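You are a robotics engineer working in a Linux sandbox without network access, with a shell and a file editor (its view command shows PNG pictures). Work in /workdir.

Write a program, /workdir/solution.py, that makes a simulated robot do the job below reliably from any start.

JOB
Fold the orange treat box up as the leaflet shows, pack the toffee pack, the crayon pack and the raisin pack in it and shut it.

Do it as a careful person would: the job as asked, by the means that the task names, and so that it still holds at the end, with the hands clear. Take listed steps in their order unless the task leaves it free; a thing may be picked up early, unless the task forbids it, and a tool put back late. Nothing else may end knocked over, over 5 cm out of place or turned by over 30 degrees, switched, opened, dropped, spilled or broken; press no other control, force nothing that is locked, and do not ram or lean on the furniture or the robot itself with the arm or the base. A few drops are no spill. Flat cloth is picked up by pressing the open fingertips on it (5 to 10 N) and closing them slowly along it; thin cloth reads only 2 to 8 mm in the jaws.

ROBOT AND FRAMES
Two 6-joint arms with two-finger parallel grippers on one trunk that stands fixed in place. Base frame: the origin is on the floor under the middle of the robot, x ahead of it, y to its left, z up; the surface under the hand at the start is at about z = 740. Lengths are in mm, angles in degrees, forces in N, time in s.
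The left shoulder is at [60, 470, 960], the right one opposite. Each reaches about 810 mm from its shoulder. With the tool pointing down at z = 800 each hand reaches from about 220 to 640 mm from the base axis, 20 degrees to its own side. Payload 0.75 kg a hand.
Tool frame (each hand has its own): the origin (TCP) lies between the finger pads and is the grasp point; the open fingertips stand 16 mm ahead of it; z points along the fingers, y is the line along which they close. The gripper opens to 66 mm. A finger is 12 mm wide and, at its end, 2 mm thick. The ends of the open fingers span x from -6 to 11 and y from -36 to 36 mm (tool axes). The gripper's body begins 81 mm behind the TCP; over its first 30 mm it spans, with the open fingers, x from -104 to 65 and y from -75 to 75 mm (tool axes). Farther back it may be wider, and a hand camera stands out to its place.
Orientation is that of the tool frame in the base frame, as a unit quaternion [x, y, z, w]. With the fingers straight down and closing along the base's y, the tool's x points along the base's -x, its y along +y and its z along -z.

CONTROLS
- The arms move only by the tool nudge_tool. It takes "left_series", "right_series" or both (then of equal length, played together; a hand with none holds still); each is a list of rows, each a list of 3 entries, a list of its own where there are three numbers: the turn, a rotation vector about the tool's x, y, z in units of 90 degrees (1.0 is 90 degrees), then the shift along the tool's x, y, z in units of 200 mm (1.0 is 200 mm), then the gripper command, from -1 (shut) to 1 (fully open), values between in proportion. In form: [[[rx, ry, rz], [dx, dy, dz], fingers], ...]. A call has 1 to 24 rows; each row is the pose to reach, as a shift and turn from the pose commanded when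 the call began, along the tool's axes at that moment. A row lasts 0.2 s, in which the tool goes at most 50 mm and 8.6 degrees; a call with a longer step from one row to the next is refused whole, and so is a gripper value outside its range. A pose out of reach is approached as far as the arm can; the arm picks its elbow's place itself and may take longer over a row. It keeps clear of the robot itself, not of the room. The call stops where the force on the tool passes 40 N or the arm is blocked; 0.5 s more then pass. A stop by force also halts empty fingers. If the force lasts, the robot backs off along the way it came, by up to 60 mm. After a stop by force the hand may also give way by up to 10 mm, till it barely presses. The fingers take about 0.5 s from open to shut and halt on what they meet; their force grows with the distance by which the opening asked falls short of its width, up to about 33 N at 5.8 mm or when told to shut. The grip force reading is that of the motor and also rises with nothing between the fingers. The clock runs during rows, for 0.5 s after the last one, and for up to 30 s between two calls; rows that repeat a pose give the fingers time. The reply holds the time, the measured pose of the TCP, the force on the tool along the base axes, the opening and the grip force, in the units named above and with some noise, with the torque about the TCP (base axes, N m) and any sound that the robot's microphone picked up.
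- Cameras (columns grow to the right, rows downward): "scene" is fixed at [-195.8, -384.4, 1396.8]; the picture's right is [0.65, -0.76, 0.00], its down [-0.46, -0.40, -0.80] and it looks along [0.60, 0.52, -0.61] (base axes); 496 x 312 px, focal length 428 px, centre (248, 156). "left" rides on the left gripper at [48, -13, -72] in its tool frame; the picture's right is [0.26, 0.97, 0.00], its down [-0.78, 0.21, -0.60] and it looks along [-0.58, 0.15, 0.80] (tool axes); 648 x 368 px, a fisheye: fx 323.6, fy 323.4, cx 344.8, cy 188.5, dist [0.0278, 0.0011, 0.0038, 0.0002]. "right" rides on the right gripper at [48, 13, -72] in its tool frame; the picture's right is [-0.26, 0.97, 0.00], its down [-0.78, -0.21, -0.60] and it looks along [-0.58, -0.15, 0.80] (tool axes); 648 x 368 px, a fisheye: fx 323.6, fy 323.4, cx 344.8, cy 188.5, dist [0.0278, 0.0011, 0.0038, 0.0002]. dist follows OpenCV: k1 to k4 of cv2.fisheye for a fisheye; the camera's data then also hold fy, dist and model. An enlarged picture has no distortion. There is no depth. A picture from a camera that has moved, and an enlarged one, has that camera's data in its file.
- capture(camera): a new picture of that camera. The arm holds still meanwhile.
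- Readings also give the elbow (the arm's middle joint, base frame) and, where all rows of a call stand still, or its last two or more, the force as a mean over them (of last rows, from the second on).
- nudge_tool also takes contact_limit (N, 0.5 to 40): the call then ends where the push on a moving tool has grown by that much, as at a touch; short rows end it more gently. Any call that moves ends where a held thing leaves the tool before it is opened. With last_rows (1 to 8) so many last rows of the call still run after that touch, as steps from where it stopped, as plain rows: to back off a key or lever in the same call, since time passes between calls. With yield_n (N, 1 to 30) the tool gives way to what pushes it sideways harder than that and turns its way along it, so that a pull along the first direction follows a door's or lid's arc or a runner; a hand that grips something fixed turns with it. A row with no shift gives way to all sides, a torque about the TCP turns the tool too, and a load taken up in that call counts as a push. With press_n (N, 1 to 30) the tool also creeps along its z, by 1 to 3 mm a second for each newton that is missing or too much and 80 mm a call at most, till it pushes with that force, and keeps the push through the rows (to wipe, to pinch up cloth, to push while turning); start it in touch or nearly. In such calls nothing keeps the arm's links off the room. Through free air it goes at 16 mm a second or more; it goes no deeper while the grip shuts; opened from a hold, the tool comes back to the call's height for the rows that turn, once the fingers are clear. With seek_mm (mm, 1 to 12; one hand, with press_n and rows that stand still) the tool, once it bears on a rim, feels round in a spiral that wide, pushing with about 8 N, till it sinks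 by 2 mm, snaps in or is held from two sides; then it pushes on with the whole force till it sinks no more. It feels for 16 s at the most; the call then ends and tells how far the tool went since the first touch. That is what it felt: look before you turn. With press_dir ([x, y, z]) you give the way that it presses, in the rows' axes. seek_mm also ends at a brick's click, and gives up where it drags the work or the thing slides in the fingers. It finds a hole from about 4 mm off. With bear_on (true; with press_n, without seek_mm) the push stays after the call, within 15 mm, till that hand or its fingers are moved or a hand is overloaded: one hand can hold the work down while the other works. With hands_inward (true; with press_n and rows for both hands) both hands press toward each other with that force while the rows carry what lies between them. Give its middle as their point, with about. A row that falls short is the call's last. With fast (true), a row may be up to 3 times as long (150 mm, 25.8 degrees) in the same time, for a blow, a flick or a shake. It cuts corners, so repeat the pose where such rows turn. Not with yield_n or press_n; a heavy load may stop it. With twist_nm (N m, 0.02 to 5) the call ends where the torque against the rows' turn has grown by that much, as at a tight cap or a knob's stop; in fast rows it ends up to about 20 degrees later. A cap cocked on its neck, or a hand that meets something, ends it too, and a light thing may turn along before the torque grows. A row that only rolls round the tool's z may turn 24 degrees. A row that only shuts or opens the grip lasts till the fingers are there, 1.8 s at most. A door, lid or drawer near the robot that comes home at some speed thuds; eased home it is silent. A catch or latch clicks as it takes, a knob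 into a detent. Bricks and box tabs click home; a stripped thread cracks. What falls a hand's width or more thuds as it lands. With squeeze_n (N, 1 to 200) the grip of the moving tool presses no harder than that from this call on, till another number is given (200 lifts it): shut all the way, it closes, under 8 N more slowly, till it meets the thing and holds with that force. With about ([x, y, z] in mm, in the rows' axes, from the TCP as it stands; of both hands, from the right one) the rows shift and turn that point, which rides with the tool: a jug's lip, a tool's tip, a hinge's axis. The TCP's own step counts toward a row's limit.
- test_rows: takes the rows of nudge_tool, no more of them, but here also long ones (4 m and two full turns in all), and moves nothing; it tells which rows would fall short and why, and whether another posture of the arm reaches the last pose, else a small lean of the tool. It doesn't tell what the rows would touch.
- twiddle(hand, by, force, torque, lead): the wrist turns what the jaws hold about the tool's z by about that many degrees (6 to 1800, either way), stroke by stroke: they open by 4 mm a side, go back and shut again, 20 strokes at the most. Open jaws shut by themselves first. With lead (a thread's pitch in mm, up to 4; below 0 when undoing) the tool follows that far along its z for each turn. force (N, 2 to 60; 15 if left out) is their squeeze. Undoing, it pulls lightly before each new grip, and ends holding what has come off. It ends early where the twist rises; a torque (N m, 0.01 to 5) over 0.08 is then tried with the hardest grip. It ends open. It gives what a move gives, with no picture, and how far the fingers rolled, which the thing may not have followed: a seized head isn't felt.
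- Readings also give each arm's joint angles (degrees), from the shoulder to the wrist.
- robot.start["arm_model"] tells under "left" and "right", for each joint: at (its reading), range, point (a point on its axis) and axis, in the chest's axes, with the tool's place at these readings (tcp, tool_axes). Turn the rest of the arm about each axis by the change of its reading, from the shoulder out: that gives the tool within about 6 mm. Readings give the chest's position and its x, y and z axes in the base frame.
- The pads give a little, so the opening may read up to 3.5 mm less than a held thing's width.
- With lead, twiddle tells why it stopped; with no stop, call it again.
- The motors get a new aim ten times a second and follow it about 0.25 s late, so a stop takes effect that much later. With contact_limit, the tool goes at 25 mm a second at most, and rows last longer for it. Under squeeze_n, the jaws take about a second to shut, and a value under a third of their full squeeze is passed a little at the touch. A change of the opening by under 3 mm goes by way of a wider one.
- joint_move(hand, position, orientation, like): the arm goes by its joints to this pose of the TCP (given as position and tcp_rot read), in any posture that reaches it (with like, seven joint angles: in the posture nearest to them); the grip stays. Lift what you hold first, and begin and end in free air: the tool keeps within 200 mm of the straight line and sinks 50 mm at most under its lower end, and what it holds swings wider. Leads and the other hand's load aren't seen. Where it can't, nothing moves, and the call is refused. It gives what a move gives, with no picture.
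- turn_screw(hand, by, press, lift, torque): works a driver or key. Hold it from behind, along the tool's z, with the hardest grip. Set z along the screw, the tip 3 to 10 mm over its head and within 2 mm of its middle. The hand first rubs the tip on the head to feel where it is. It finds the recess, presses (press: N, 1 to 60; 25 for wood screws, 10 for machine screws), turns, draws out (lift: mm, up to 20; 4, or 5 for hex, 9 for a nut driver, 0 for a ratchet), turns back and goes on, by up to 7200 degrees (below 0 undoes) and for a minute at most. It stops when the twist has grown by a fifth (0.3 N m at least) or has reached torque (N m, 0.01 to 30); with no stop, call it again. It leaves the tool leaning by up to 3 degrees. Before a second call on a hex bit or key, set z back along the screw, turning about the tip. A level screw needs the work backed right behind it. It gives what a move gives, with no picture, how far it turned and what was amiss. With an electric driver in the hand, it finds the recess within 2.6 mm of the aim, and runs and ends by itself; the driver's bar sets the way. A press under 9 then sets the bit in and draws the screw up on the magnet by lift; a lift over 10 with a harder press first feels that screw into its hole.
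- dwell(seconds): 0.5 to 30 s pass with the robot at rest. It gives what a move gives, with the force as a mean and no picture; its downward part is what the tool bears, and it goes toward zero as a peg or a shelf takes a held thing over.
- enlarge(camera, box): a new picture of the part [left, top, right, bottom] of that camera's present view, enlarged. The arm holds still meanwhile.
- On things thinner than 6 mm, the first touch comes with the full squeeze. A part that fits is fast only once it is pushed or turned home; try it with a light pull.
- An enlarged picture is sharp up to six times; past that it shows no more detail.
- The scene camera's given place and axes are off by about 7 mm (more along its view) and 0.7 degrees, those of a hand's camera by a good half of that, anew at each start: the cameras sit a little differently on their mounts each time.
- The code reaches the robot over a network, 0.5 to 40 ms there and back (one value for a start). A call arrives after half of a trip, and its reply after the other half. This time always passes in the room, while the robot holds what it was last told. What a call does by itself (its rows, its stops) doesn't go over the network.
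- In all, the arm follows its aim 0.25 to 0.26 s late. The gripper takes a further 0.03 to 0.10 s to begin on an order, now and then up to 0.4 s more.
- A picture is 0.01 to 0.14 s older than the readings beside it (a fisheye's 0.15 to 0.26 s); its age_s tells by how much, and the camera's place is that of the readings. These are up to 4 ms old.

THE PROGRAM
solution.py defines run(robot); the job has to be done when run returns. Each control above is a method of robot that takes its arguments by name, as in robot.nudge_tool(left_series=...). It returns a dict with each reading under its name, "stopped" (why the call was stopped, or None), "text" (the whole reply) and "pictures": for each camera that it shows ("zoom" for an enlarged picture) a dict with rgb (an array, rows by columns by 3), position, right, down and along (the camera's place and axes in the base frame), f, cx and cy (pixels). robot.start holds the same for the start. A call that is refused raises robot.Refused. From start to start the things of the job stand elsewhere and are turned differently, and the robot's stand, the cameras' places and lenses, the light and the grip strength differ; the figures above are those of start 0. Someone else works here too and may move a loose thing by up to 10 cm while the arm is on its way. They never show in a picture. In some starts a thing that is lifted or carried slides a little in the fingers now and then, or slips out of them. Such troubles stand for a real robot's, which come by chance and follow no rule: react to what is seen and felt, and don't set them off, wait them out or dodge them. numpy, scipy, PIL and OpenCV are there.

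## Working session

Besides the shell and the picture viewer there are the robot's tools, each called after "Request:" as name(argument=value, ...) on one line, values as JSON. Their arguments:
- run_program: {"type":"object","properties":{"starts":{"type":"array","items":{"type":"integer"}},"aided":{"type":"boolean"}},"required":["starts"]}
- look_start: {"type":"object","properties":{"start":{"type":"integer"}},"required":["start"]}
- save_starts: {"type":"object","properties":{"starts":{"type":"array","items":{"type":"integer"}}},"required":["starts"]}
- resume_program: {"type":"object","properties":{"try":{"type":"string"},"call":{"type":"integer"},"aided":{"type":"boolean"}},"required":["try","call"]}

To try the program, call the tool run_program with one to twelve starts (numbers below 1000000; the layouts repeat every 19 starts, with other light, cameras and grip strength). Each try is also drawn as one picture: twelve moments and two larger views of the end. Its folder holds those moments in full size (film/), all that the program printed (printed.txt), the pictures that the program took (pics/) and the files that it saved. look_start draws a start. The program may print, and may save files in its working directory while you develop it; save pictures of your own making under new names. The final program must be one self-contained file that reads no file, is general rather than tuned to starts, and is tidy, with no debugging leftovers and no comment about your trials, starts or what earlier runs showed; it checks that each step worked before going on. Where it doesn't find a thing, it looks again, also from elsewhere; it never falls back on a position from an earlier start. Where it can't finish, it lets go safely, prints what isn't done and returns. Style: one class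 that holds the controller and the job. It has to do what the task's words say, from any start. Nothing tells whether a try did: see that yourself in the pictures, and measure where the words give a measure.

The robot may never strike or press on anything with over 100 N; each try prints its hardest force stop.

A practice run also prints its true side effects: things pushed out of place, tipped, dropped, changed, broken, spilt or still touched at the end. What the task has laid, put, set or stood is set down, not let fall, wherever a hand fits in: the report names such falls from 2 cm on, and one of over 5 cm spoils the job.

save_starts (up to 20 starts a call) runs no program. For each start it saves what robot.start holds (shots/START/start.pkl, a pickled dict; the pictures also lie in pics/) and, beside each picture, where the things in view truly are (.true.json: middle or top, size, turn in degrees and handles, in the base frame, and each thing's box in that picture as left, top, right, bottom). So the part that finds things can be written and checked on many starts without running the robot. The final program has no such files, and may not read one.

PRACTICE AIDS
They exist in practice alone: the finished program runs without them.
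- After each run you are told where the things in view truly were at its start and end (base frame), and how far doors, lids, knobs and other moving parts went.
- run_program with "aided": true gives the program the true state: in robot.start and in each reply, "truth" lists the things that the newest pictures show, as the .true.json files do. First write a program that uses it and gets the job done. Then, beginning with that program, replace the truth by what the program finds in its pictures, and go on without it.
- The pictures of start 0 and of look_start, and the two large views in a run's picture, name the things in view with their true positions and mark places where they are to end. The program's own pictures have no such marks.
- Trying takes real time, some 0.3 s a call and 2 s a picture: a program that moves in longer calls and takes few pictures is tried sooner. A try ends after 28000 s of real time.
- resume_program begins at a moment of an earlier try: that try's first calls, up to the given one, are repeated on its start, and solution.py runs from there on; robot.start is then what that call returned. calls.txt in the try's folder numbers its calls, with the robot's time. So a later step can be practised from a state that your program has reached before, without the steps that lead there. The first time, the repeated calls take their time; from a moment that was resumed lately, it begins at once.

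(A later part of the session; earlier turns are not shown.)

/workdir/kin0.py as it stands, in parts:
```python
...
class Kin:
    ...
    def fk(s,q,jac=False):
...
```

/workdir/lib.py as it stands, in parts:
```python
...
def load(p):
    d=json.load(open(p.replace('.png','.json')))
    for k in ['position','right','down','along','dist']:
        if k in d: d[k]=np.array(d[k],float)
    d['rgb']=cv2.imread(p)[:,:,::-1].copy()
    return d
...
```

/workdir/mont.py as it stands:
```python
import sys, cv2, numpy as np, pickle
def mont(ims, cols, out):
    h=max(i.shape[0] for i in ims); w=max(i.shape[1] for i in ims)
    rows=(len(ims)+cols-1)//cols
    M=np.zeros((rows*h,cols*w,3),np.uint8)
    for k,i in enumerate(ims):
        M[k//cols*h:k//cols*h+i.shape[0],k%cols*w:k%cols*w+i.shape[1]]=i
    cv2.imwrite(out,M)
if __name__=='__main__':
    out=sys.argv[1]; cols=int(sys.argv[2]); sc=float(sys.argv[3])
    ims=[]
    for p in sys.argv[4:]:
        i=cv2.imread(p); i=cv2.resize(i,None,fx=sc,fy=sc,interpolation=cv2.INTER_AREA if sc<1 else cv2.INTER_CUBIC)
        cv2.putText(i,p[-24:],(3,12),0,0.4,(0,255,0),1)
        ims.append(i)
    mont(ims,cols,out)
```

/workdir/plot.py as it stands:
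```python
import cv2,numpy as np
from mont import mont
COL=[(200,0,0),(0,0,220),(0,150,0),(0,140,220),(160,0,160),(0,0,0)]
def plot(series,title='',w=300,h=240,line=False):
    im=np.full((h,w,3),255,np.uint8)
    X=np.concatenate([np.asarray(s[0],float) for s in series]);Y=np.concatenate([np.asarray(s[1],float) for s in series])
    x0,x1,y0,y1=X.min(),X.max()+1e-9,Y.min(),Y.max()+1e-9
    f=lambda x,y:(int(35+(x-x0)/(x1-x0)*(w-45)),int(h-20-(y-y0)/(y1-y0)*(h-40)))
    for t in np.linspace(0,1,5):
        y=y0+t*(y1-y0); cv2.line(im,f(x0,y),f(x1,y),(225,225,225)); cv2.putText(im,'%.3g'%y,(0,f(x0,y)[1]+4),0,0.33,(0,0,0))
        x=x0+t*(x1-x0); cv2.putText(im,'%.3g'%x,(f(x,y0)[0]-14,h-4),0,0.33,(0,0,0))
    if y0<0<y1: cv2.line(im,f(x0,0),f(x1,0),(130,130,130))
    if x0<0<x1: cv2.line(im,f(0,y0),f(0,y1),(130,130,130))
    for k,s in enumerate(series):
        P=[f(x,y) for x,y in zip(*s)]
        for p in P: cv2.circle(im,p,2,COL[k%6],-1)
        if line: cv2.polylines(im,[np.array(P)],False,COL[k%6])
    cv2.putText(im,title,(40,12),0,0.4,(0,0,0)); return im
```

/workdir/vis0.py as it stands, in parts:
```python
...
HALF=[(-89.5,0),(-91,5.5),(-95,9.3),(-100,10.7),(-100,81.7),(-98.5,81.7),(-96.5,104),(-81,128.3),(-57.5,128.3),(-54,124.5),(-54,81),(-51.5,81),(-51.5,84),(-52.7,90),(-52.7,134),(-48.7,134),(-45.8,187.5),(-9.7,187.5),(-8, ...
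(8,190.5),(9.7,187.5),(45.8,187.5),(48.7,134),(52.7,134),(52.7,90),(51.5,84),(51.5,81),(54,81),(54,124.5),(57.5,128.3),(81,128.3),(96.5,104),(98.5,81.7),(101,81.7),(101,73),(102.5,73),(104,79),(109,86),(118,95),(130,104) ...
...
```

View /workdir/v/b.png

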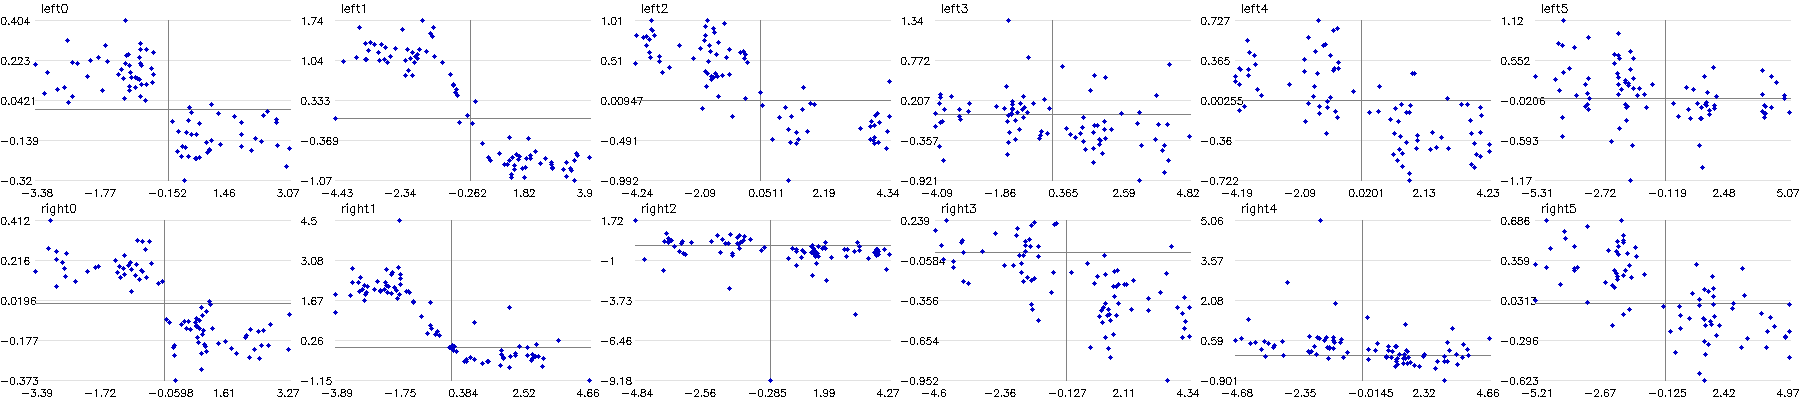

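View /workdir/v/a.png

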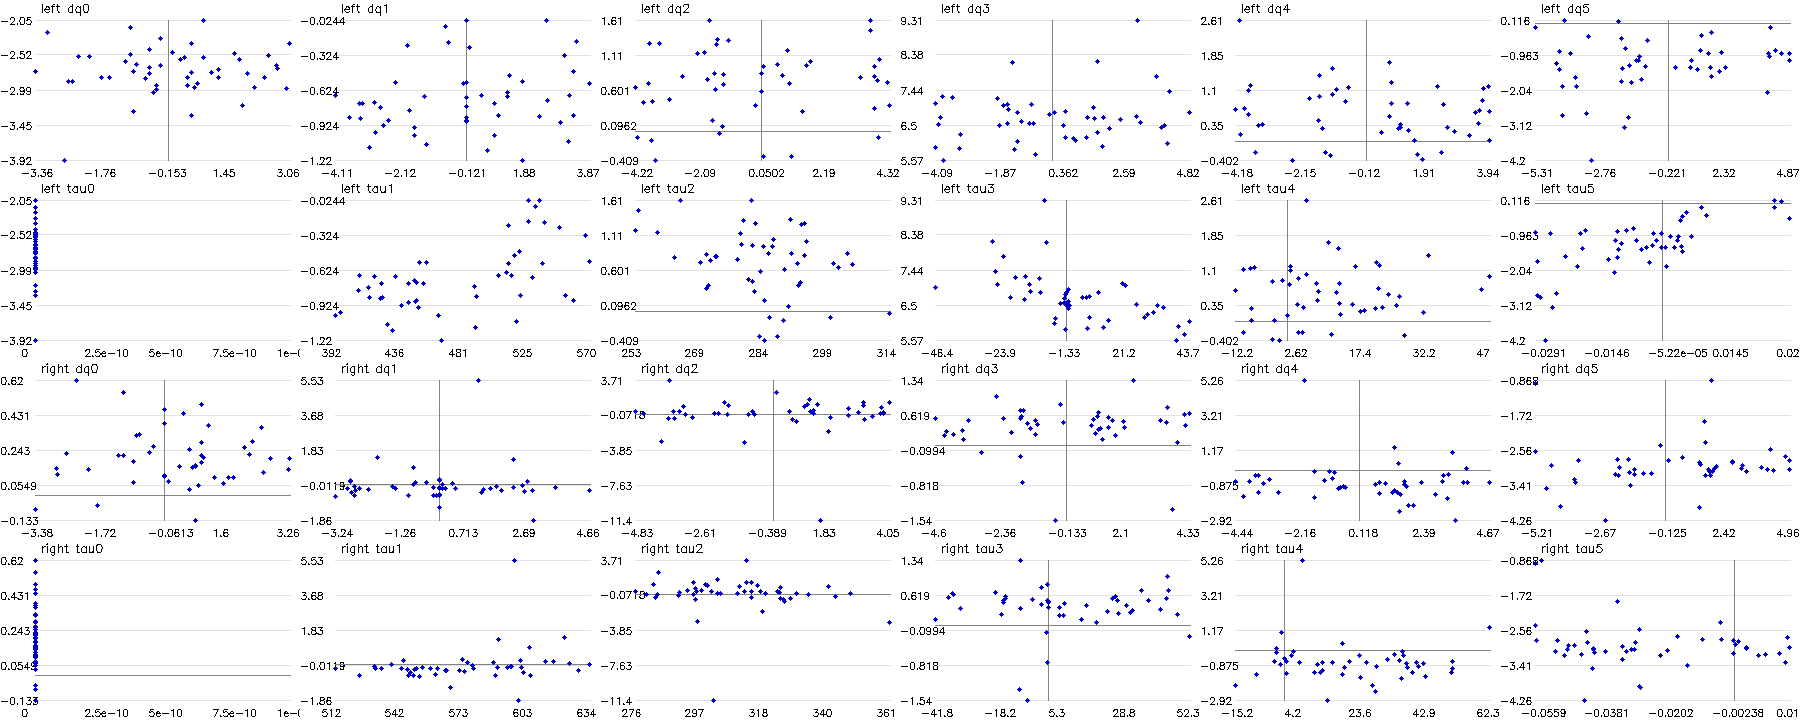

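```bash
cd /workdir
mkdir -p src ex; cat > src/a_head.py <<'E'
"""Folds the roll-end treat box, packs three small packs into it and shuts it."""
from types import SimpleNamespace

import cv2
import numpy as np
from scipy import ndimage
from scipy.spatial.transform import Rotation

HANDS = ("left", "right")
TABLE = 740.0
TIP = 16.0
FULL = 66.0
JOINTS = [0, 1, 3, 4, 5, 6]
JOINT_LOW = np.radians([-170, -100, 10, -170, -100, -172])
JOINT_HIGH = np.radians([170, 67, 172, 170, 122, 172])
# How far each joint trails its command after turning backward (row 0) and forward (row 1).
JOINT_LAG = np.radians([[0.16, 1.4, 0.6, 0.1, 0.25, 0.15], [-0.15, -0.6, -0.35, -0.25, -0.25, -0.1]])
UP = np.array([0.0, 0.0, 1.0])


class GiveUp(Exception):
    """A step of the job could not be done."""


def unit(v):
    v = np.asarray(v, float)
    return v / np.linalg.norm(v, axis=-1, keepdims=True)


def rot(v):
    """Rotation matrix of a rotation vector in radians."""
    angle = np.sqrt(v[0] ** 2 + v[1] ** 2 + v[2] ** 2)
    if angle < 1e-12:
        return np.eye(3)
    x, y, z = np.asarray(v) / angle
    k = np.array([[0, -z, y], [z, 0, -x], [-y, x, 0]])
    return np.eye(3) + np.sin(angle) * k + (1 - np.cos(angle)) * k @ k


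def rotvec(matrix):
    return Rotation.from_matrix(matrix).as_rotvec()


def turn(axis, degrees):
    return rot(unit(axis) * np.radians(degrees))


def heading(degrees):
    return np.array([np.cos(np.radians(degrees)), np.sin(np.radians(degrees)), 0.0])


def attitude(facing, lean=0.0, toward=0.0):
    """Tool axes: fingers down, hand camera facing that way, then fingers leant toward a heading."""
    down = np.diag([-1.0, 1.0, -1.0])
    return turn(heading(toward - 90), lean) @ turn(UP, facing) @ down


def make_arm(start, hand):
    model, chest = start["arm_model"][hand], np.array(start["chest position"])
    rest = np.radians(model["at"])[JOINTS]
    return SimpleNamespace(
        rest=rest, points=np.array(model["point"])[JOINTS] + chest, axes=unit(np.array(model["axis"])[JOINTS]),
        tcp=np.array(model["tcp"]) + chest, frame=Rotation.from_matrix(np.array(model["tool_axes"]).T).as_matrix(),
        offset=np.zeros(6), mount=np.zeros(6), lag=JOINT_LAG.copy(),
        sent=rest.copy(), goal=rest.copy(), read=rest.copy(), width=FULL)


def forward(arm, q):
    """Pose of the TCP at joint angles q, with the joints' points and axes."""
    frame, shift, points, axes = np.eye(3), np.zeros(3), [], []
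    for axis, point, angle in zip(arm.axes, arm.points, q - arm.rest):
        points.append(frame @ point + shift)
        axes.append(frame @ axis)
        step = rot(axis * angle)
        shift = shift + frame @ (point - step @ point)
        frame = frame @ step
    return frame @ arm.tcp + shift, frame @ arm.frame, np.array(points), np.array(axes)


def inverse(arm, place, frame, q):
    """Joint angles near q for a pose of the TCP, or None."""
    q = q.copy()
    for _ in range(40):
        p, r, points, axes = forward(arm, q)
        miss = np.r_[place - p, rotvec(frame @ r.T)]
        if np.abs(miss[:3]).max() < 0.01 and np.abs(miss[3:]).max() < 1e-4:
            return q
        step = np.linalg.lstsq(np.vstack([np.cross(axes, p - points).T, axes.T]), miss, rcond=None)[0]
        q += step * min(1.0, 0.3 / np.abs(step).max())
    return None
E
cat > src/m_ctrl.py <<'E'


class BoxPacker:
    """Drives both arms and does the job."""

    def __init__(self, robot):
        self.robot = robot
        self.reply = robot.start
        self.arms = {hand: make_arm(robot.start, hand) for hand in HANDS}
        self.origin, self.axes = np.zeros(3), np.eye(3)

    # ------------------------------------------------------------------ arms

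    def pose(self, hand, aimed=False):
        """Where the middle of the fingertips is (or is aimed), and the tool axes, in the base frame."""
        arm = self.arms[hand]
        place, frame = forward(arm, (arm.goal if aimed else arm.read) + arm.offset)[:2]
        return place + frame[:, 2] * TIP, frame

    def joints_for(self, hand, tip, frame, near=None):
        """Joint readings that put the fingertips at a pose, or None where it is out of reach."""
        arm = self.arms[hand]
        q = inverse(arm, tip - frame[:, 2] * TIP, frame, (arm.goal if near is None else near) + arm.offset)
        if q is None or np.any(q - arm.offset < JOINT_LOW) or np.any(q - arm.offset > JOINT_HIGH):
            return None
        return q - arm.offset

    def take_reply(self, reply):
        self.reply = reply
        for hand, arm in self.arms.items():
            angles = np.radians(reply[hand + "_joint angles"])[JOINTS]
            frame = Rotation.from_quat(reply[hand + "_tcp_rot"]).as_matrix()
            q = inverse(arm, np.array(reply[hand + "_position"]), frame, angles)
            arm.read = angles if q is None else q

    def send(self, tracks):
        """Plays, for each hand, an equally long list of (joint command, opening)."""
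        count = len(next(iter(tracks.values())))
        before = {hand: self.arms[hand].sent for hand in tracks}
        rows = []
        for k in range(count):
            parts = 1
            for hand, track in tracks.items():
                a, b = (forward(self.arms[hand], q) for q in (before[hand], track[k][0]))
                size = max(np.linalg.norm(a[0] - b[0]) / 46, np.linalg.norm(rotvec(a[1].T @ b[1])) / 0.14)
                parts = max(parts, int(np.ceil(size)))
            for part in range(1, parts + 1):
                rows.append({hand: (before[hand] + (track[k][0] - before[hand]) * part / parts, track[k][1])
                             for hand, track in tracks.items()})
            before = {hand: track[k][0] for hand, track in tracks.items()}
        for first in range(0, len(rows), 24):
            batch, series = rows[first:first + 24], {}
            for hand in tracks:
                arm = self.arms[hand]
                p0, r0 = forward(arm, arm.sent)[:2]
                series[hand + "_series"] = [
                    [(rotvec(r0.T @ r) / (np.pi / 2)).tolist(), (r0.T @ (p - p0) / 200).tolist(), 2 * width / FULL - 1]
                    for (p, r, _, _), width in ((forward(arm, row[hand][0]), row[hand][1]) for row in batch)]
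            self.take_reply(self.robot.nudge_tool(**series))
            cut = bool(self.reply["stopped"]) or "out of reach" in self.reply["text"]
            for hand in tracks:
                arm = self.arms[hand]
                arm.sent, arm.width = batch[-1][hand]
                if cut:
                    arm.sent, arm.goal = arm.read - arm.lag.mean(0), arm.read.copy()
            if cut:
                raise GiveUp("a move was cut short: %s" % (self.reply["stopped"] or "out of reach"))

    def follow(self, paths, hold=0, free=True):
        """Follows lists of (joint readings, opening), leading each joint by what friction holds it back."""
        count = max(len(path) for path in paths.values()) + hold
        tracks, runs = {}, {}
        for hand, path in paths.items():
            arm = self.arms[hand]
            at, command, run, track = arm.read.copy(), arm.sent.copy(), np.zeros(6), []
            for k in range(count):
                q, width = path[min(k, len(path) - 1)]
                step = q - at
                moves = np.abs(step) > np.radians(0.03)
                command = np.where(moves, q - np.where(step > 0, arm.lag[1], arm.lag[0]), command)
                run = np.where(moves, np.where(run * step > 0, run + step, step), run)
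                at = np.where(moves, q, at)
                track.append((command, width))
            arm.goal, tracks[hand], runs[hand] = path[-1][0], track, run
        self.send(tracks)
        if free and hold:
            for hand, run in runs.items():
                arm = self.arms[hand]
                for j in np.flatnonzero(np.abs(run) > np.radians(0.1)):
                    side = int(run[j] > 0)
                    arm.lag[side, j] += 0.6 * (arm.read[j] - arm.sent[j] - arm.lag[side, j])

    def plan(self, hand, poses, step=8.0):
        """Joint path along straight lines through poses (tip, frame, opening) of the base frame."""
        arm = self.arms[hand]
        tip, frame = self.pose(hand, aimed=True)
        q, width, path = arm.goal, arm.width, []
        for to_tip, to_frame, to_width in poses:
            to_width = width if to_width is None else to_width
            twist = rotvec(frame.T @ to_frame)
            parts = int(max(1, np.ceil(np.linalg.norm(to_tip - tip) / step),
                            np.ceil(np.degrees(np.linalg.norm(twist)) / min(7.0, step / 2))))
            for t in np.arange(1, parts + 1) / parts:
                q = self.joints_for(hand, tip + (to_tip - tip) * t, frame @ rot(twist * t), q)
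                if q is None:
                    raise GiveUp("the %s hand cannot reach %s" % (hand, np.round(to_tip)))
                path.append((q, width + (to_width - width) * t))
            tip, frame, width = to_tip, to_frame, to_width
        return path

    def settle(self, hands, within=0.8, tries=3):
        """Corrects hands in free air until their fingertips are where they are aimed."""
        for _ in range(tries):
            late = [hand for hand in hands
                    if np.linalg.norm(self.pose(hand)[0] - self.pose(hand, aimed=True)[0]) > within]
            if not late:
                return
            self.follow({hand: [(self.arms[hand].goal, self.arms[hand].width)] for hand in late}, hold=1)

    def to_base(self, point):
        return self.origin + self.axes @ np.asarray(point, float)

    def to_box(self, point):
        return (np.asarray(point, float) - self.origin) @ self.axes

    def go(self, step=8.0, hold=0, free=False, exact=False, **routes):
        """Moves hands together through waypoints (point, frame, opening) given in the box's frame."""
        paths = {}
        for hand, route in routes.items():
            frame, poses = self.pose(hand, aimed=True)[1], []
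            for point, *more in route:
                frame = self.axes @ more[0] if more and more[0] is not None else frame
                poses.append((self.to_base(point), frame, more[1] if len(more) > 1 else None))
            paths[hand] = self.plan(hand, poses, step)
        self.follow(paths, hold=max(hold, int(exact)), free=free or exact)
        if exact:
            self.settle(list(routes))
E
cat > dev.py <<'E'


import pickle, os, copy
np.set_printoptions(precision=1, suppress=True, linewidth=200)
SHORT={'front wall':'F','back wall':'B','lid':'LID','tuck flap':'TK','left front ear':'lfe','right front ear':'rfe','left back ear':'lbe','right back ear':'rbe','left outer wall':'lo','left wall top':'lt','left inner wall':'li','right outer wall':'ro','right wall top':'rt','right inner wall':'ri','left lid wing':'lw','right lid wing':'rw'}
class Spy:
    def __init__(s, robot): s.r=robot; s.n=0; s.start=robot.start; s.Refused=robot.Refused; s.truth=robot.start.get('truth'); s.T={}; s.note(robot.start)
    def note(s,r):
        if r.get('truth'):
            s.truth=r['truth']
            for t in r['truth']: s.T[t['name']]=t
    def __getattr__(s,k):
        f=getattr(s.r,k)
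        def g(**kw):
            r=f(**kw); s.n+=1; s.note(r)
            odd=[l for l in r['text'].split('\n') if not l.startswith(('t:','left_','right_','chest','taken','left joints allow','right joints allow','truth'))]
            if odd and k!='enlarge': print('   !',s.n,' | '.join(odd)[:200])
            return r
        return g
class Dev(BoxPacker):
    def __init__(s, robot, state=None):
        spy=Spy(robot)
        if state:
            d=pickle.load(open(state,'rb')); spy.n=d.pop('n'); s.__dict__.update(d); s.robot=spy
        else: super().__init__(spy)
    def mark(s,name):
        d={k:v for k,v in s.__dict__.items() if k!='robot'}; d['n']=s.robot.n
        pickle.dump(d,open(name+'.pkl','wb')); print('MARK',name,'call',s.robot.n,'t',s.reply['t'])
    def true_box(s):
        b=s.robot.T['orange treat box']; s.origin=np.array([b['centre'][0],b['centre'][1],TABLE]); s.axes=turn(UP,b['yaw']+90)
    def cal5(s):
        s.arms['left'].offset=np.radians([-2.65,-0.68,0.64,6.6,0.58,-1.16]); s.arms['right'].offset=np.radians([.18,-.16,.23,.32,-.86,-2.93])
        s.arms['left'].mount=np.array([6.22,.09,-1.58,.003,-.005,0]); s.arms['right'].mount=np.array([-4.84,-4.71,9.6,.003,.002,0])
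    def say(s,tag='',hands=HANDS):
        o='%d %s'%(s.robot.n,tag)
        for h in hands:
            p=s.to_box(s.pose(h)[0]); o+=' %s%s e%s'%(h[0].upper(),p,p-s.to_box(s.pose(h,True)[0]))
        T={t['name']:t for t in s.robot.truth or []}
        b=T.get('orange treat box')
        if b: o+=' box%s %.0f t%s'%(s.to_box(b['centre']).round(),b['yaw']+90-np.degrees(np.arctan2(s.axes[1,0],s.axes[0,0])),b['tilt'])
        o+=' '+' '.join('%s=%.0f'%(v,T['orange treat box '+k]['now']) for k,v in SHORT.items() if 'orange treat box '+k in T and abs(T['orange treat box '+k]['now'])>0.5)
        print(o)
    def shot(s,r=150,at=(30,0,30)):
        p=s.robot.start.get('pictures',{}).get('scene') or s.scene
        s.scene=p; d=s.to_base(at)-p['position']; z=d@p['along']; u=p['cx']+p['f']*(d@p['right'])/z; v=p['cy']+p['f']*(d@p['down'])/z; w=p['f']*r/z
        s.robot.enlarge(camera='scene',box=[int(max(0,u-w*1.4)),int(max(0,v-w*.88)),int(min(496,u+w*1.4)),int(min(312,v+w*.88))])
E
cat > b <<'E'
#!/bin/bash
cd /workdir; cat src/*.py dev.py $1 > solution.py; python3 -m py_compile solution.py
E
chmod +x b
cat > last <<'E'
#!/bin/bash
ls -d /workdir/runs/* | tail -1
E
chmod +x last
cat > ex/e1.py <<'E'
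def run(robot):
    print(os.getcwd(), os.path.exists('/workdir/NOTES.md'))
    c=Dev(robot); c.cal5(); c.true_box()
    H=attitude(60,35,70); A=attitude(0,25,-70)
    c.go(step=30,exact=True,right=[((-20,-30,100),H,0)],left=[((-112,45,100),A,0)]); c.say('above')
    c.go(step=15,exact=True,right=[((-20,-30,12),)],left=[((-112,45,12),)]); c.say('near')
    for z in (4,0,-4,-10,-16):
        c.go(step=4,hold=1,right=[((-20,-30,z),)],left=[((-112,45,max(z,-4)),)]); c.say('down %d'%z); print(c.reply['right_wrist_force'],c.reply['left_wrist_force'])
    c.shot(); c.mark('held'); c.robot.capture(camera='left'); c.robot.capture(camera='right')
    for x,z in ((-104,-3),(-100,-3),(-96,-3),(-93,-2),(-93,3),(-93,7),(-92,12),(-85,14),(-75,18),(-65,22)):
        c.go(step=2,hold=1,left=[((x,45,z),)]); c.say('lift',['left'])
    c.shot(); c.robot.capture(camera='left')
E
./b ex/e1.py
```

```text
(no output)
```

Request:
run_program(starts=[5], aided=true)

```text
start 5: the program ran to its end; ended at 31 s after 28 calls; force stops 0; side effects: treat box is still touched; picture: runs/007_start5/film.png
truly, at the start (base frame, mm): orange treat box middle [399.0, 89.0, 741.0], turned -88.0 degrees; toffee pack middle [337.0, -168.0, 749.0], turned -99.0 degrees; orange treat box inside top [403.0, 89.0, 743.0], turned -88.0 degrees; crayon pack middle [540.0, -110.0, 748.0], turned -93.0 degrees; raisin pack middle [519.0, -186.0, 749.0], turned -90.0 degrees; orange treat box back wall middle [475.0, 91.0, 741.0], turned to -0.0 degrees (shut 90.0, open 0.0); orange treat box front wall middle [323.0, 86.0, 741.0], turned to 0.0 degrees (shut 90.0, open 0.0); orange treat box left outer wall middle [395.0, 197.0, 741.0], turned to -0.0 degrees (shut 90.0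, open 0.0); orange treat box left back ear middle [470.0, 193.0, 741.0], turned to 0.0 degrees (shut 90.0, open 0.0); orange treat box left front ear middle [321.0, 188.0, 741.0], turned to -0.0 degrees (shut 90.0, open 0.0); orange treat box left wall top middle [394.0, 224.0, 741.0], turned to -0.0 degrees (shut 90.0, open 0.0); orange treat box right outer wall middle [403.0, -19.0, 741.0], turned to -0.0 degrees (shut 90.0, open 0.0); orange treat box left inner wall middle [393.0, 251.0, 741.0], turned to 0.0 degrees (shut 90.0, open 0.0); orange treat box right back ear middle [477.0, -11.0, 741.0], turned to 0.0 degrees (shut 90.0, open 0.0); orange treat box right front ear middle [328.0, -16.0, 741.0], turned to -0.0 degrees (shut 90.0, open 0.0); orange treat box lid middle [549.0, 94.0, 741.0], turned to -0.0 degrees (shut 90.0, open 0.0)
truly, at the end (base frame, mm): orange treat box middle [408.0, 98.0, 741.0], turned -90.0 degrees; toffee pack middle [337.0, -168.0, 749.0], turned -99.0 degrees; orange treat box inside top [412.0, 98.0, 743.0], turned -90.0 degrees; crayon pack middle [540.0, -110.0, 748.0], turned -93.0 degrees; raisin pack middle [519.0, -186.0, 749.0], turned -90.0 degrees; orange treat box front wall middle [332.0, 98.0, 742.0], turned to 0.3 degrees (shut 90.0, open 0.0); orange treat box left front ear middle [332.0, 200.0, 742.0], turned to 0.0 degrees (shut 90.0, open 0.0); orange treat box right outer wall middle [409.0, -10.0, 742.0], turned to 0.0 degrees (shut 90.0, open 0.0); orange treat box right front ear middle [334.0, -4.0, 742.0], turned to 0.0 degrees (shut 90.0, open 0.0); orange treat box right wall top middle [409.0, -38.0, 742.0], turned to -0.0 degrees (shut 90.0, open 0.0); orange treat box left outer wall middle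 [407.0, 206.0, 742.0], turned to 0.2 degrees (shut 90.0, open 0.0); orange treat box back wall middle [484.0, 99.0, 742.0], turned to 0.1 degrees (shut 90.0, open 0.0); orange treat box right back ear middle [483.0, -3.0, 742.0], turned to 0.0 degrees (shut 90.0, open 0.0); orange treat box right inner wall middle [409.0, -65.0, 742.0], turned to -0.0 degrees (shut 90.0, open 0.0); orange treat box left wall top middle [407.0, 234.0, 742.0], turned to -0.0 degrees (shut 90.0, open 0.0); orange treat box left inner wall middle [407.0, 261.0, 742.0], turned to -0.0 degrees (shut 90.0, open 0.0)
truly, parts that move: orange treat box back wall turns from 90 (shut) to 0 (open) degrees: -0 at the start, -0 to 0.1 on the way, 0.1 at the end; orange treat box front wall turns from 90 (shut) to 0 (open) degrees: 0 at the start, 0 to 0.3 on the way, 0.3 at the end; orange treat box left outer wall turns from 90 (shut) to 0 (open) degrees: -0 at the start, -0 to 0.2 on the way, 0.2 at the end; orange treat box left back ear turns from 90 (shut) to 0 (open) degrees: 0 at the start, 0 to 0 on the way, 0 at the end; orange treat box left front ear turns from 90 (shut) to 0 (open) degrees: -0 at the start, -0 to -0 on the way, 0 at the end; orange treat box left wall top turns from 90 (shut) to 0 (open) degrees: -0 at the start, -0 to -0 on the way, -0 at the end; orange treat box right outer wall turns from 90 (shut) to 0 (open) degrees: -0 at the start, -0 to -0 on the way, 0 at the end; orange treat box left inner wall turns from 90 (shut) to 0 (open) degrees: 0 at the start, 0 to 0 on the way, -0 at the end
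/workdir/runs/007_start5 True
4 above L[-111.7   45.3  100.7] e[0.3 0.3 0.7] R[-20.2 -29.7 100. ] e[-0.2  0.3  0. ] box[0. 0. 1.] 0 t0 
8 near L[-111.2   46.2   11.5] e[ 0.8  1.2 -0.5] R[-19.8 -28.7  12.1] e[0.2 1.3 0.1] box[0. 0. 1.] 0 t0 
9 down 4 L[-110.6   41.9    4.9] e[ 1.4 -3.1  0.9] R[-17.8 -28.1   8.2] e[2.2 1.9 4.2] box[1. 1. 1.] 0 t0 
[-3.0, -5.0, 3.9] [-2.0, 2.3, 1.6]
10 down 0 L[-109.4   42.4    2. ] e[ 2.6 -2.6  2. ] R[-16.5 -27.4   7.7] e[3.5 2.6 7.7] box[2. 2. 1.] 0 t0 
[-2.0, -2.9, 12.9] [-6.9, 9.8, 11.7]
11 down -4 L[-108.    40.4    2.1] e[ 4.  -4.6  6.1] R[-15.7 -25.2   7.9] e[ 4.3  4.9 11.9] box[3. 4. 1.] 0 t0 
[-4.9, -5.9, 9.4] [-6.6, 13.6, 16.5]
12 down -10 L[-108.3   40.5    2.2] e[ 3.7 -4.5  6.2] R[-14.1 -22.7   7.9] e[ 5.9  7.3 17.9] box[5. 7. 1.] 0 t0 
[-4.0, -7.0, 13.9] [5.9, -2.5, 8.4]
13 down -16 L[-108.2   40.5    2.1] e[ 3.8 -4.5  6.1] R[-12.7 -20.7   8. ] e[ 7.3  9.3 24. ] box[6. 9. 1.] 0 t0 
[-4.7, -6.2, 18.3] [6.5, -4.8, 7.8]
MARK held call 14 t 16.4
17 lift L[-108.2   41.     1.9] e[-4.2 -4.   4.9] box[6. 9. 1.] 0 t0 
18 lift L[-107.7   40.4    2. ] e[-7.7 -4.6  5. ] box[6. 9. 1.] 0 t0 
19 lift L[-105.4   38.9    1.8] e[-9.4 -6.1  4.8] box[6. 9. 1.] 0 t0 
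20 lift L[-101.2   38.1    2. ] e[-8.2 -6.9  4. ] box[7. 9. 1.] 0 t0 
21 lift L[-94.4  45.3   3.6] e[-1.4  0.3  0.6] box[9. 9. 1.] -2 t0 
22 lift L[-92.4  42.    9. ] e[ 0.6 -3.   2. ] box[9. 9. 1.] -2 t0 
23 lift L[-89.6  43.7  13.7] e[ 2.4 -1.3  1.7] box[9. 9. 1.] -2 t0 
24 lift L[-83.3  44.1  15. ] e[ 1.7 -0.9  1. ] box[9. 9. 1.] -2 t0 
25 lift L[-74.   44.7  18.3] e[ 1.  -0.3  0.3] box[9. 9. 1.] -2 t0 
26 lift L[-62.4  43.4  23.2] e[ 2.6 -1.6  1.2] box[9. 9. 1.] -2 t0
```

```bash
cd /workdir; d=$(./last); python3 mont.py v/a.png 2 1.3 $d/pics/*zoom.png $d/pics/015_left.png $d/pics/016_right.png; ls $d/pics/*.png | wc -l; cat > t2.py <<'E'
from kin0 import *
import pickle
np.set_printoptions(precision=2,suppress=True,linewidth=200)
D=pickle.load(open('runs/006_start5/data.pkl','rb'))
for h in ['left','right']:
    K=Kin(D['start'],h)
    L=[l for l in D['log'] if l['h']==h]
    T=[];E=[];S=[]
    for a,l in zip(L[:-1],L[1:]):
        p,R,Jm,_,_=K.fk(l['q'],True)
        T.append(Jm[:3].T@np.array(l['r'][h+'_wrist_force'])/1000+Jm[3:].T@np.array(l['r'][h+'_wrist_torque'])); E.append(l['q']-l['qc']); S.append(np.sign(l['q']-a['q']))
    T=np.array(T);E=np.array(E);S=np.array(S)
    for j in range(6):
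        a,b=S[:,j]>0,S[:,j]<0
        print(h,j,'tau',np.median(T[a,j]).round(2),np.median(T[b,j]).round(2),'lag',np.degrees([np.median(E[a,j]),np.median(E[b,j])]),'k',((np.median(T[a,j])-np.median(T[b,j]))/(np.median(E[a,j])-np.median(E[b,j]))).round(1),np.corrcoef(T[:,j],E[:,j])[0,1].round(2),T[a,j].std().round(2))
E
python3 t2.py
```

```text
8
left 0 tau -0.14 -0.06 lag [-0.14  0.17] k 14.7 0.1 0.36
left 1 tau 0.4 0.19 lag [-0.73  1.06] k -6.6 0.06 0.6
left 2 tau -1.07 1.34 lag [-0.27  0.55] k 167.5 0.83 0.58
left 3 tau -0.04 0.01 lag [-0.26  0.03] k 9.4 0.13 0.12
left 4 tau 0.55 -0.28 lag [-0.31  0.23] k -87.9 -0.28 0.67
left 5 tau 0.0 0.0 lag [-0.1  0.2] k 0.1 0.2 0.02
right 0 tau -0.09 0.09 lag [-0.13  0.17] k 33.1 0.26 0.45
right 1 tau 0.12 0.21 lag [-0.26  1.99] k 2.3 0.18 0.8
right 2 tau -0.88 0.89 lag [-0.45  0.16] k 166.6 0.19 0.67
right 3 tau -0.02 0.03 lag [-0.41 -0.01] k 7.7 0.16 0.13
right 4 tau 0.23 -0.52 lag [-0.03  0.47] k -85.8 -0.05 0.92
right 5 tau -0.01 0.01 lag [-0.12  0.29] k 1.8 0.07 0.03[ WARN:0@0.032] global loadsave.cpp:275 findDecoder imread_('/workdir/runs/007_start5/pics/015_left.png'): can't open/read file: check file path/integrity
Traceback (most recent call last):
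  File "/workdir/mont.py", line 13, in <module>
    i=cv2.imread(p); i=cv2.resize(i,None,fx=sc,fy=sc,interpolation=cv2.INTER_AREA if sc<1 else cv2.INTER_CUBIC)
                       ~~~~~~~~~~^^^^^^^^^^^^^^^^^^^^^^^^^^^^^^^^^^^^^^^^^^^^^^^^^^^^^^^^^^^^^^^^^^^^^^^^^^^^^^
cv2.error: OpenCV(4.12.0) /io/opencv/modules/imgproc/src/resize.cpp:4208: error: (-215:Assertion failed) !ssize.empty() in function 'resize'
```

View /workdir/v/a.png

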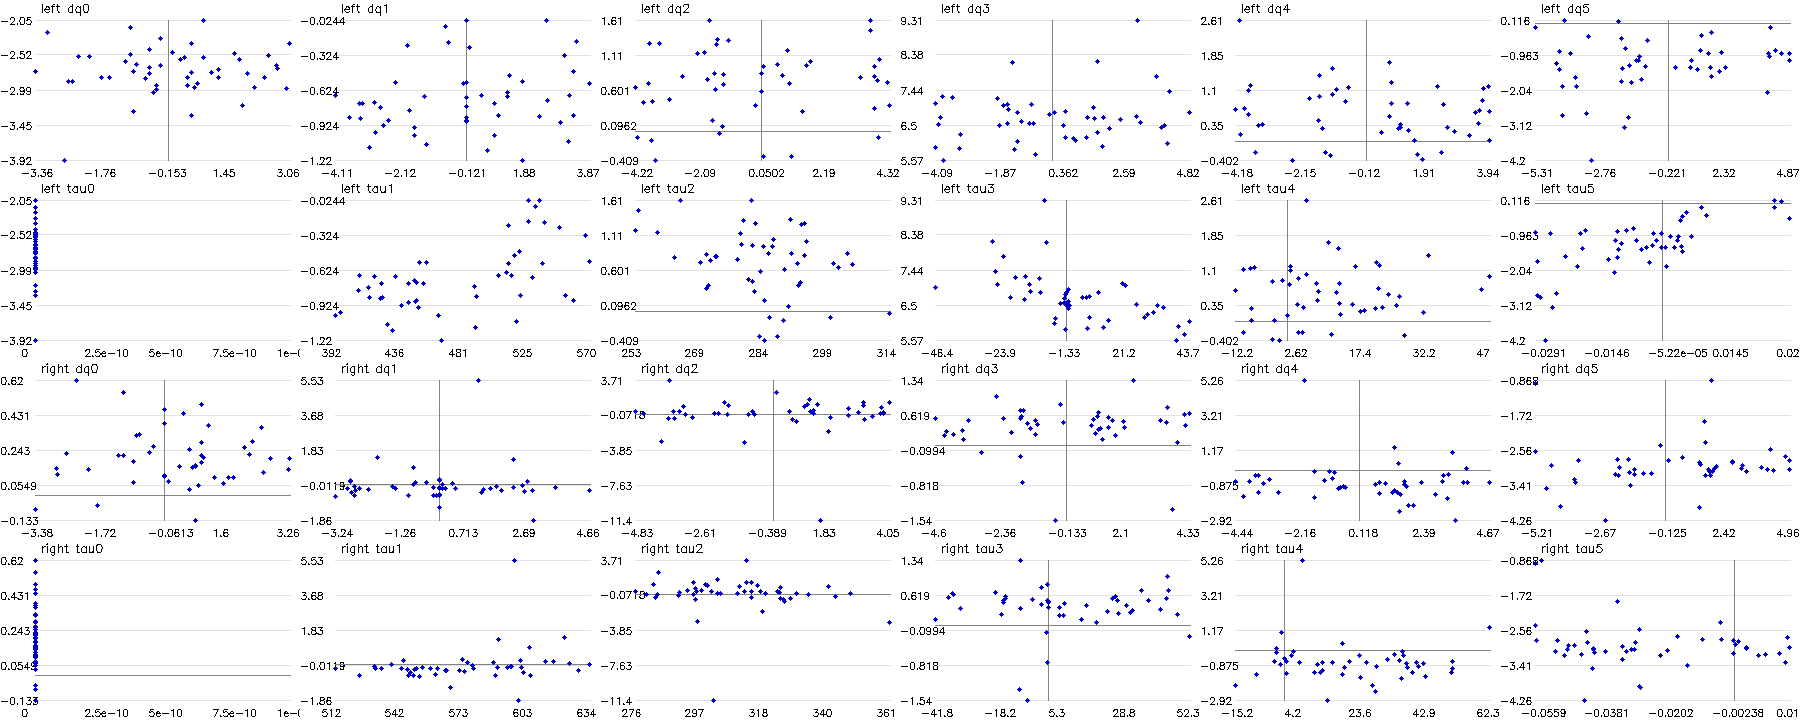

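```bash
cd /workdir; d=$(./last); rm -f v/a.png; ls $d/pics/*.png | xargs -n1 basename | tr '\n' ' '; python3 mont.py v/a.png 2 1.2 $(ls $d/pics/*.png | tail -5 | head -4)
```

```text
000_left.png 000_right.png 000_scene.png 016_zoom.png 017_left.png 018_right.png 032_zoom.png 033_left.png 
```

View /workdir/v/a.png

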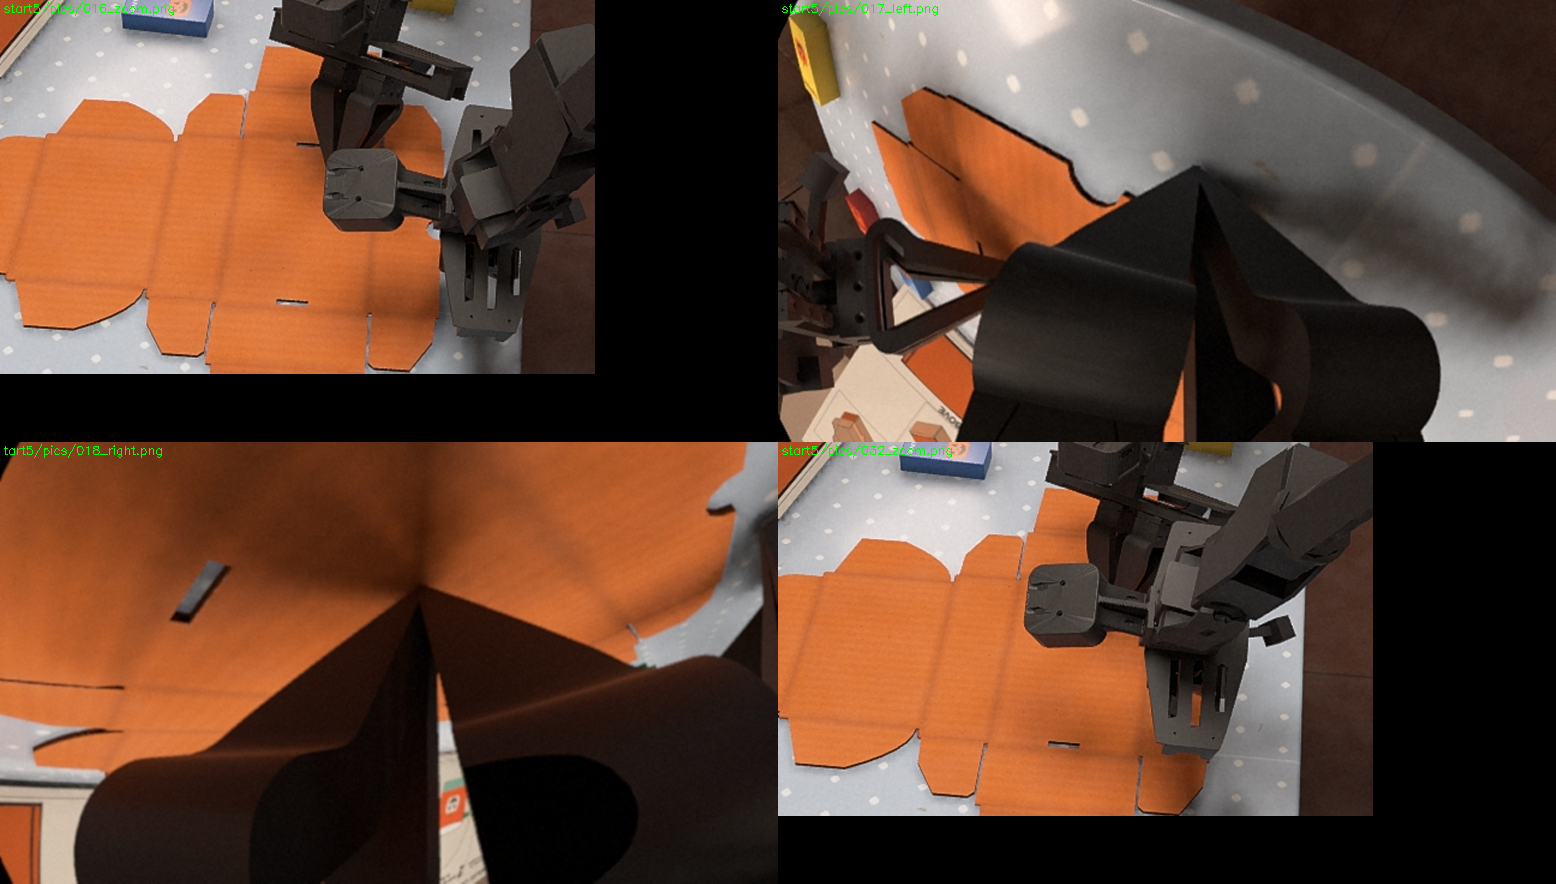

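```bash
cd /workdir; head -20 $(./last)/calls.txt | tr '\n' ';'; python3 - <<'E'
s=open('src/a_head.py').read()
s=s.replace("UP = np","JOINT_STIFFNESS = np.array([40.0, 230.0, 190.0, 9.0, 33.0, 9.0])\nUP = np")
s=s.replace("width=FULL)","width=FULL, push=np.zeros(3))")
s+='''

def deflection(arm, q, force):
    """How far the joints must be commanded beyond q for the fingertips to push with a force."""
    place, frame, points, axes = forward(arm, q + arm.offset)
    return np.cross(axes, place + frame[:, 2] * TIP - points) @ force / 1000 / JOINT_STIFFNESS
'''
open('src/a_head.py','w').write(s)
s=open('src/m_ctrl.py').read()
s=s.replace("at, command, run, track = arm.read.copy(), arm.sent.copy(), np.zeros(6), []","at, command, run, track = arm.read.copy(), arm.sent - arm.lead, np.zeros(6), []")
s=s.replace("                track.append((command, width))","                arm.lead = deflection(arm, q, arm.push) if arm.push.any() else np.zeros(6)\n                track.append((command + arm.lead, width))")
s=s.replace("    def to_base(","""    def press(self, hand, force):
        \"\"\"Bears down on what the fingertips touch, without sliding, until the hand is moved again.\"\"\"
        arm = self.arms[hand]
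        lead = deflection(arm, arm.read, -force * UP)
        slack = (arm.lag[0] - arm.lag[1]) / 2
        command = arm.read - arm.lag.mean(0) + lead + np.clip(lead, -slack, slack)
        arm.goal = arm.read.copy()
        self.send({hand: [(arm.sent + (command - arm.sent) * t, arm.width) for t in (0.5, 1.0)]})

    def to_base(""")
open('src/m_ctrl.py','w').write(s)
s=open('src/a_head.py').read()
s=s.replace("push=np.zeros(3))","push=np.zeros(3),\n        lead=np.zeros(6))")
open('src/a_head.py','w').write(s)
E
cat > ex/e1.py <<'E'
def fin(p,R,w=66):
    y=R[:,1]*np.sign(R[2,1]); return np.array(p,float)+y*w/2
def run(robot):
    c=Dev(robot); c.cal5(); c.true_box()
    H=attitude(70,35,70); A=attitude(90,50,0)
    c.go(step=30,exact=True,right=[((10,-40,100),H,0)],left=[(fin((-110,50,60),A),A,66)]); c.say('above')
    c.go(step=15,exact=True,right=[((10,-40,14),)],left=[(fin((-110,50,10),A),)]); c.say('near')
    c.go(step=3,hold=1,right=[((10,-40,5),)]); c.say('touch',['right'])
    c.press('right',15); c.say('press',['right']); print(c.reply['right_wrist_force'])
    print('fin offset',fin((0,0,0),A))
    for z in (6,3,0,-2):
        c.go(step=3,hold=1,left=[(fin((-110,50,z),A),)]); c.say('down %d'%z,['left']); print(c.reply['left_wrist_force'])
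    c.shot(); c.mark('held'); c.robot.capture(camera='left'); c.robot.capture(camera='right')
    for x,z in ((-104,-1),(-100,-1),(-96,-1),(-92,-1),(-88,-1),(-88,3),(-88,7),(-87,12),(-85,14)):
        c.go(step=2,hold=1,left=[(fin((x,50,z),A),)]); c.say('lift',['left'])
    c.shot(); c.robot.capture(camera='left'); c.mark('lifted')
E
./b ex/e1.py
```

```text
1 2.8 s nudge_tool;2 3.7 s nudge_tool;3 4.7 s nudge_tool;4 5.6 s nudge_tool;5 7.6 s nudge_tool;6 8.5 s nudge_tool;7 9.5 s nudge_tool;8 10.4 s nudge_tool;9 11.8 s nudge_tool;10 12.9 s nudge_tool;11 14.1 s nudge_tool;12 15.2 s nudge_tool;13 16.4 s nudge_tool;14 16.4 s enlarge;15 16.4 s capture;16 16.5 s capture;17 18.2 s nudge_tool;18 19.4 s nudge_tool;19 20.5 s nudge_tool;20 21.6 s nudge_tool;
```

Request:
run_program(starts=[5], aided=true)

```text
start 5: the program crashed; ended at 0 s after 0 calls; force stops 0; side effects: none; picture: runs/008_start5/film.png
truly, at the start (base frame, mm): orange treat box middle [399.0, 89.0, 741.0], turned -88.0 degrees; toffee pack middle [337.0, -168.0, 749.0], turned -99.0 degrees; orange treat box inside top [403.0, 89.0, 743.0], turned -88.0 degrees; crayon pack middle [540.0, -110.0, 748.0], turned -93.0 degrees; raisin pack middle [519.0, -186.0, 749.0], turned -90.0 degrees; orange treat box back wall middle [475.0, 91.0, 741.0], turned to -0.0 degrees (shut 90.0, open 0.0); orange treat box front wall middle [323.0, 86.0, 741.0], turned to 0.0 degrees (shut 90.0, open 0.0); orange treat box left outer wall middle [395.0, 197.0, 741.0], turned to -0.0 degrees (shut 90.0, open 0.0); orange treat box left back ear middle [470.0, 193.0, 741.0], turned to 0.0 degrees (shut 90.0, open 0.0); orange treat box left front ear middle [321.0, 188.0, 741.0], turned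 to -0.0 degrees (shut 90.0, open 0.0); orange treat box left wall top middle [394.0, 224.0, 741.0], turned to -0.0 degrees (shut 90.0, open 0.0); orange treat box right outer wall middle [403.0, -19.0, 741.0], turned to -0.0 degrees (shut 90.0, open 0.0); orange treat box left inner wall middle [393.0, 251.0, 741.0], turned to 0.0 degrees (shut 90.0, open 0.0); orange treat box right back ear middle [477.0, -11.0, 741.0], turned to 0.0 degrees (shut 90.0, open 0.0); orange treat box right front ear middle [328.0, -16.0, 741.0], turned to -0.0 degrees (shut 90.0, open 0.0); orange treat box lid middle [549.0, 94.0, 741.0], turned to -0.0 degrees (shut 90.0, open 0.0)
truly, at the end (base frame, mm): orange treat box middle [399.0, 89.0, 741.0], turned -88.0 degrees; toffee pack middle [337.0, -168.0, 749.0], turned -99.0 degrees; orange treat box inside top [403.0, 89.0, 743.0], turned -88.0 degrees; crayon pack middle [540.0, -110.0, 748.0], turned -93.0 degrees; raisin pack middle [519.0, -186.0, 749.0], turned -90.0 degrees; orange treat box back wall middle [475.0, 91.0, 741.0], turned to -0.0 degrees (shut 90.0, open 0.0); orange treat box front wall middle [323.0, 86.0, 741.0], turned to 0.0 degrees (shut 90.0, open 0.0); orange treat box left outer wall middle [395.0, 197.0, 741.0], turned to -0.0 degrees (shut 90.0, open 0.0); orange treat box left back ear middle [470.0, 193.0, 741.0], turned to 0.0 degrees (shut 90.0, open 0.0); orange treat box left front ear middle [321.0, 188.0, 741.0], turned to -0.0 degrees (shut 90.0, open 0.0); orange treat box left wall top middle [394.0, 224.0, 741.0], turned to -0.0 degrees (shut 90.0, open 0.0); orange treat box right outer wall middle [403.0, -19.0, 741.0], turned to -0.0 degrees (shut 90.0, open 0.0); orange treat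 box left inner wall middle [393.0, 251.0, 741.0], turned to 0.0 degrees (shut 90.0, open 0.0); orange treat box right back ear middle [477.0, -11.0, 741.0], turned to 0.0 degrees (shut 90.0, open 0.0); orange treat box right front ear middle [328.0, -16.0, 741.0], turned to -0.0 degrees (shut 90.0, open 0.0); orange treat box lid middle [549.0, 94.0, 741.0], turned to -0.0 degrees (shut 90.0, open 0.0)
truly, parts that move: orange treat box back wall turns from 90 (shut) to 0 (open) degrees: -0 at the start, -0 to -0 on the way, -0 at the end; orange treat box front wall turns from 90 (shut) to 0 (open) degrees: 0 at the start, 0 to 0 on the way, 0 at the end; orange treat box left outer wall turns from 90 (shut) to 0 (open) degrees: -0 at the start, -0 to -0 on the way, -0 at the end; orange treat box left back ear turns from 90 (shut) to 0 (open) degrees: 0 at the start, 0 to 0 on the way, 0 at the end; orange treat box left front ear turns from 90 (shut) to 0 (open) degrees: -0 at the start, -0 to -0 on the way, -0 at the end; orange treat box left wall top turns from 90 (shut) to 0 (open) degrees: -0 at the start, -0 to -0 on the way, -0 at the end; orange treat box right outer wall turns from 90 (shut) to 0 (open) degrees: -0 at the start, -0 to -0 on the way, -0 at the end; orange treat box left inner wall turns from 90 (shut) to 0 (open) degrees: 0 at the start, 0 to 0 on the way, 0 at the end
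Traceback (most recent call last):
  File "solution.py", line 297, in run
    c.go(step=30,exact=True,right=[((10,-40,100),H,0)],left=[(fin((-110,50,60),A),A,66)]); c.say('above')
    ~~~~^^^^^^^^^^^^^^^^^^^^^^^^^^^^^^^^^^^^^^^^^^^^^^^^^^^^^^^^^^^^^^^^^^^^^^^^^^^^^^^^^
  File "solution.py", line 242, in go
    paths[hand] = self.plan(hand, poses, step)
                  ~~~~~~~~~^^^^^^^^^^^^^^^^^^^
  File "solution.py", line 205, in plan
    raise GiveUp("the %s hand cannot reach %s" % (hand, np.round(to_tip)))
<run_path>.GiveUp: the left hand cannot reach [309. 136. 825.]
```

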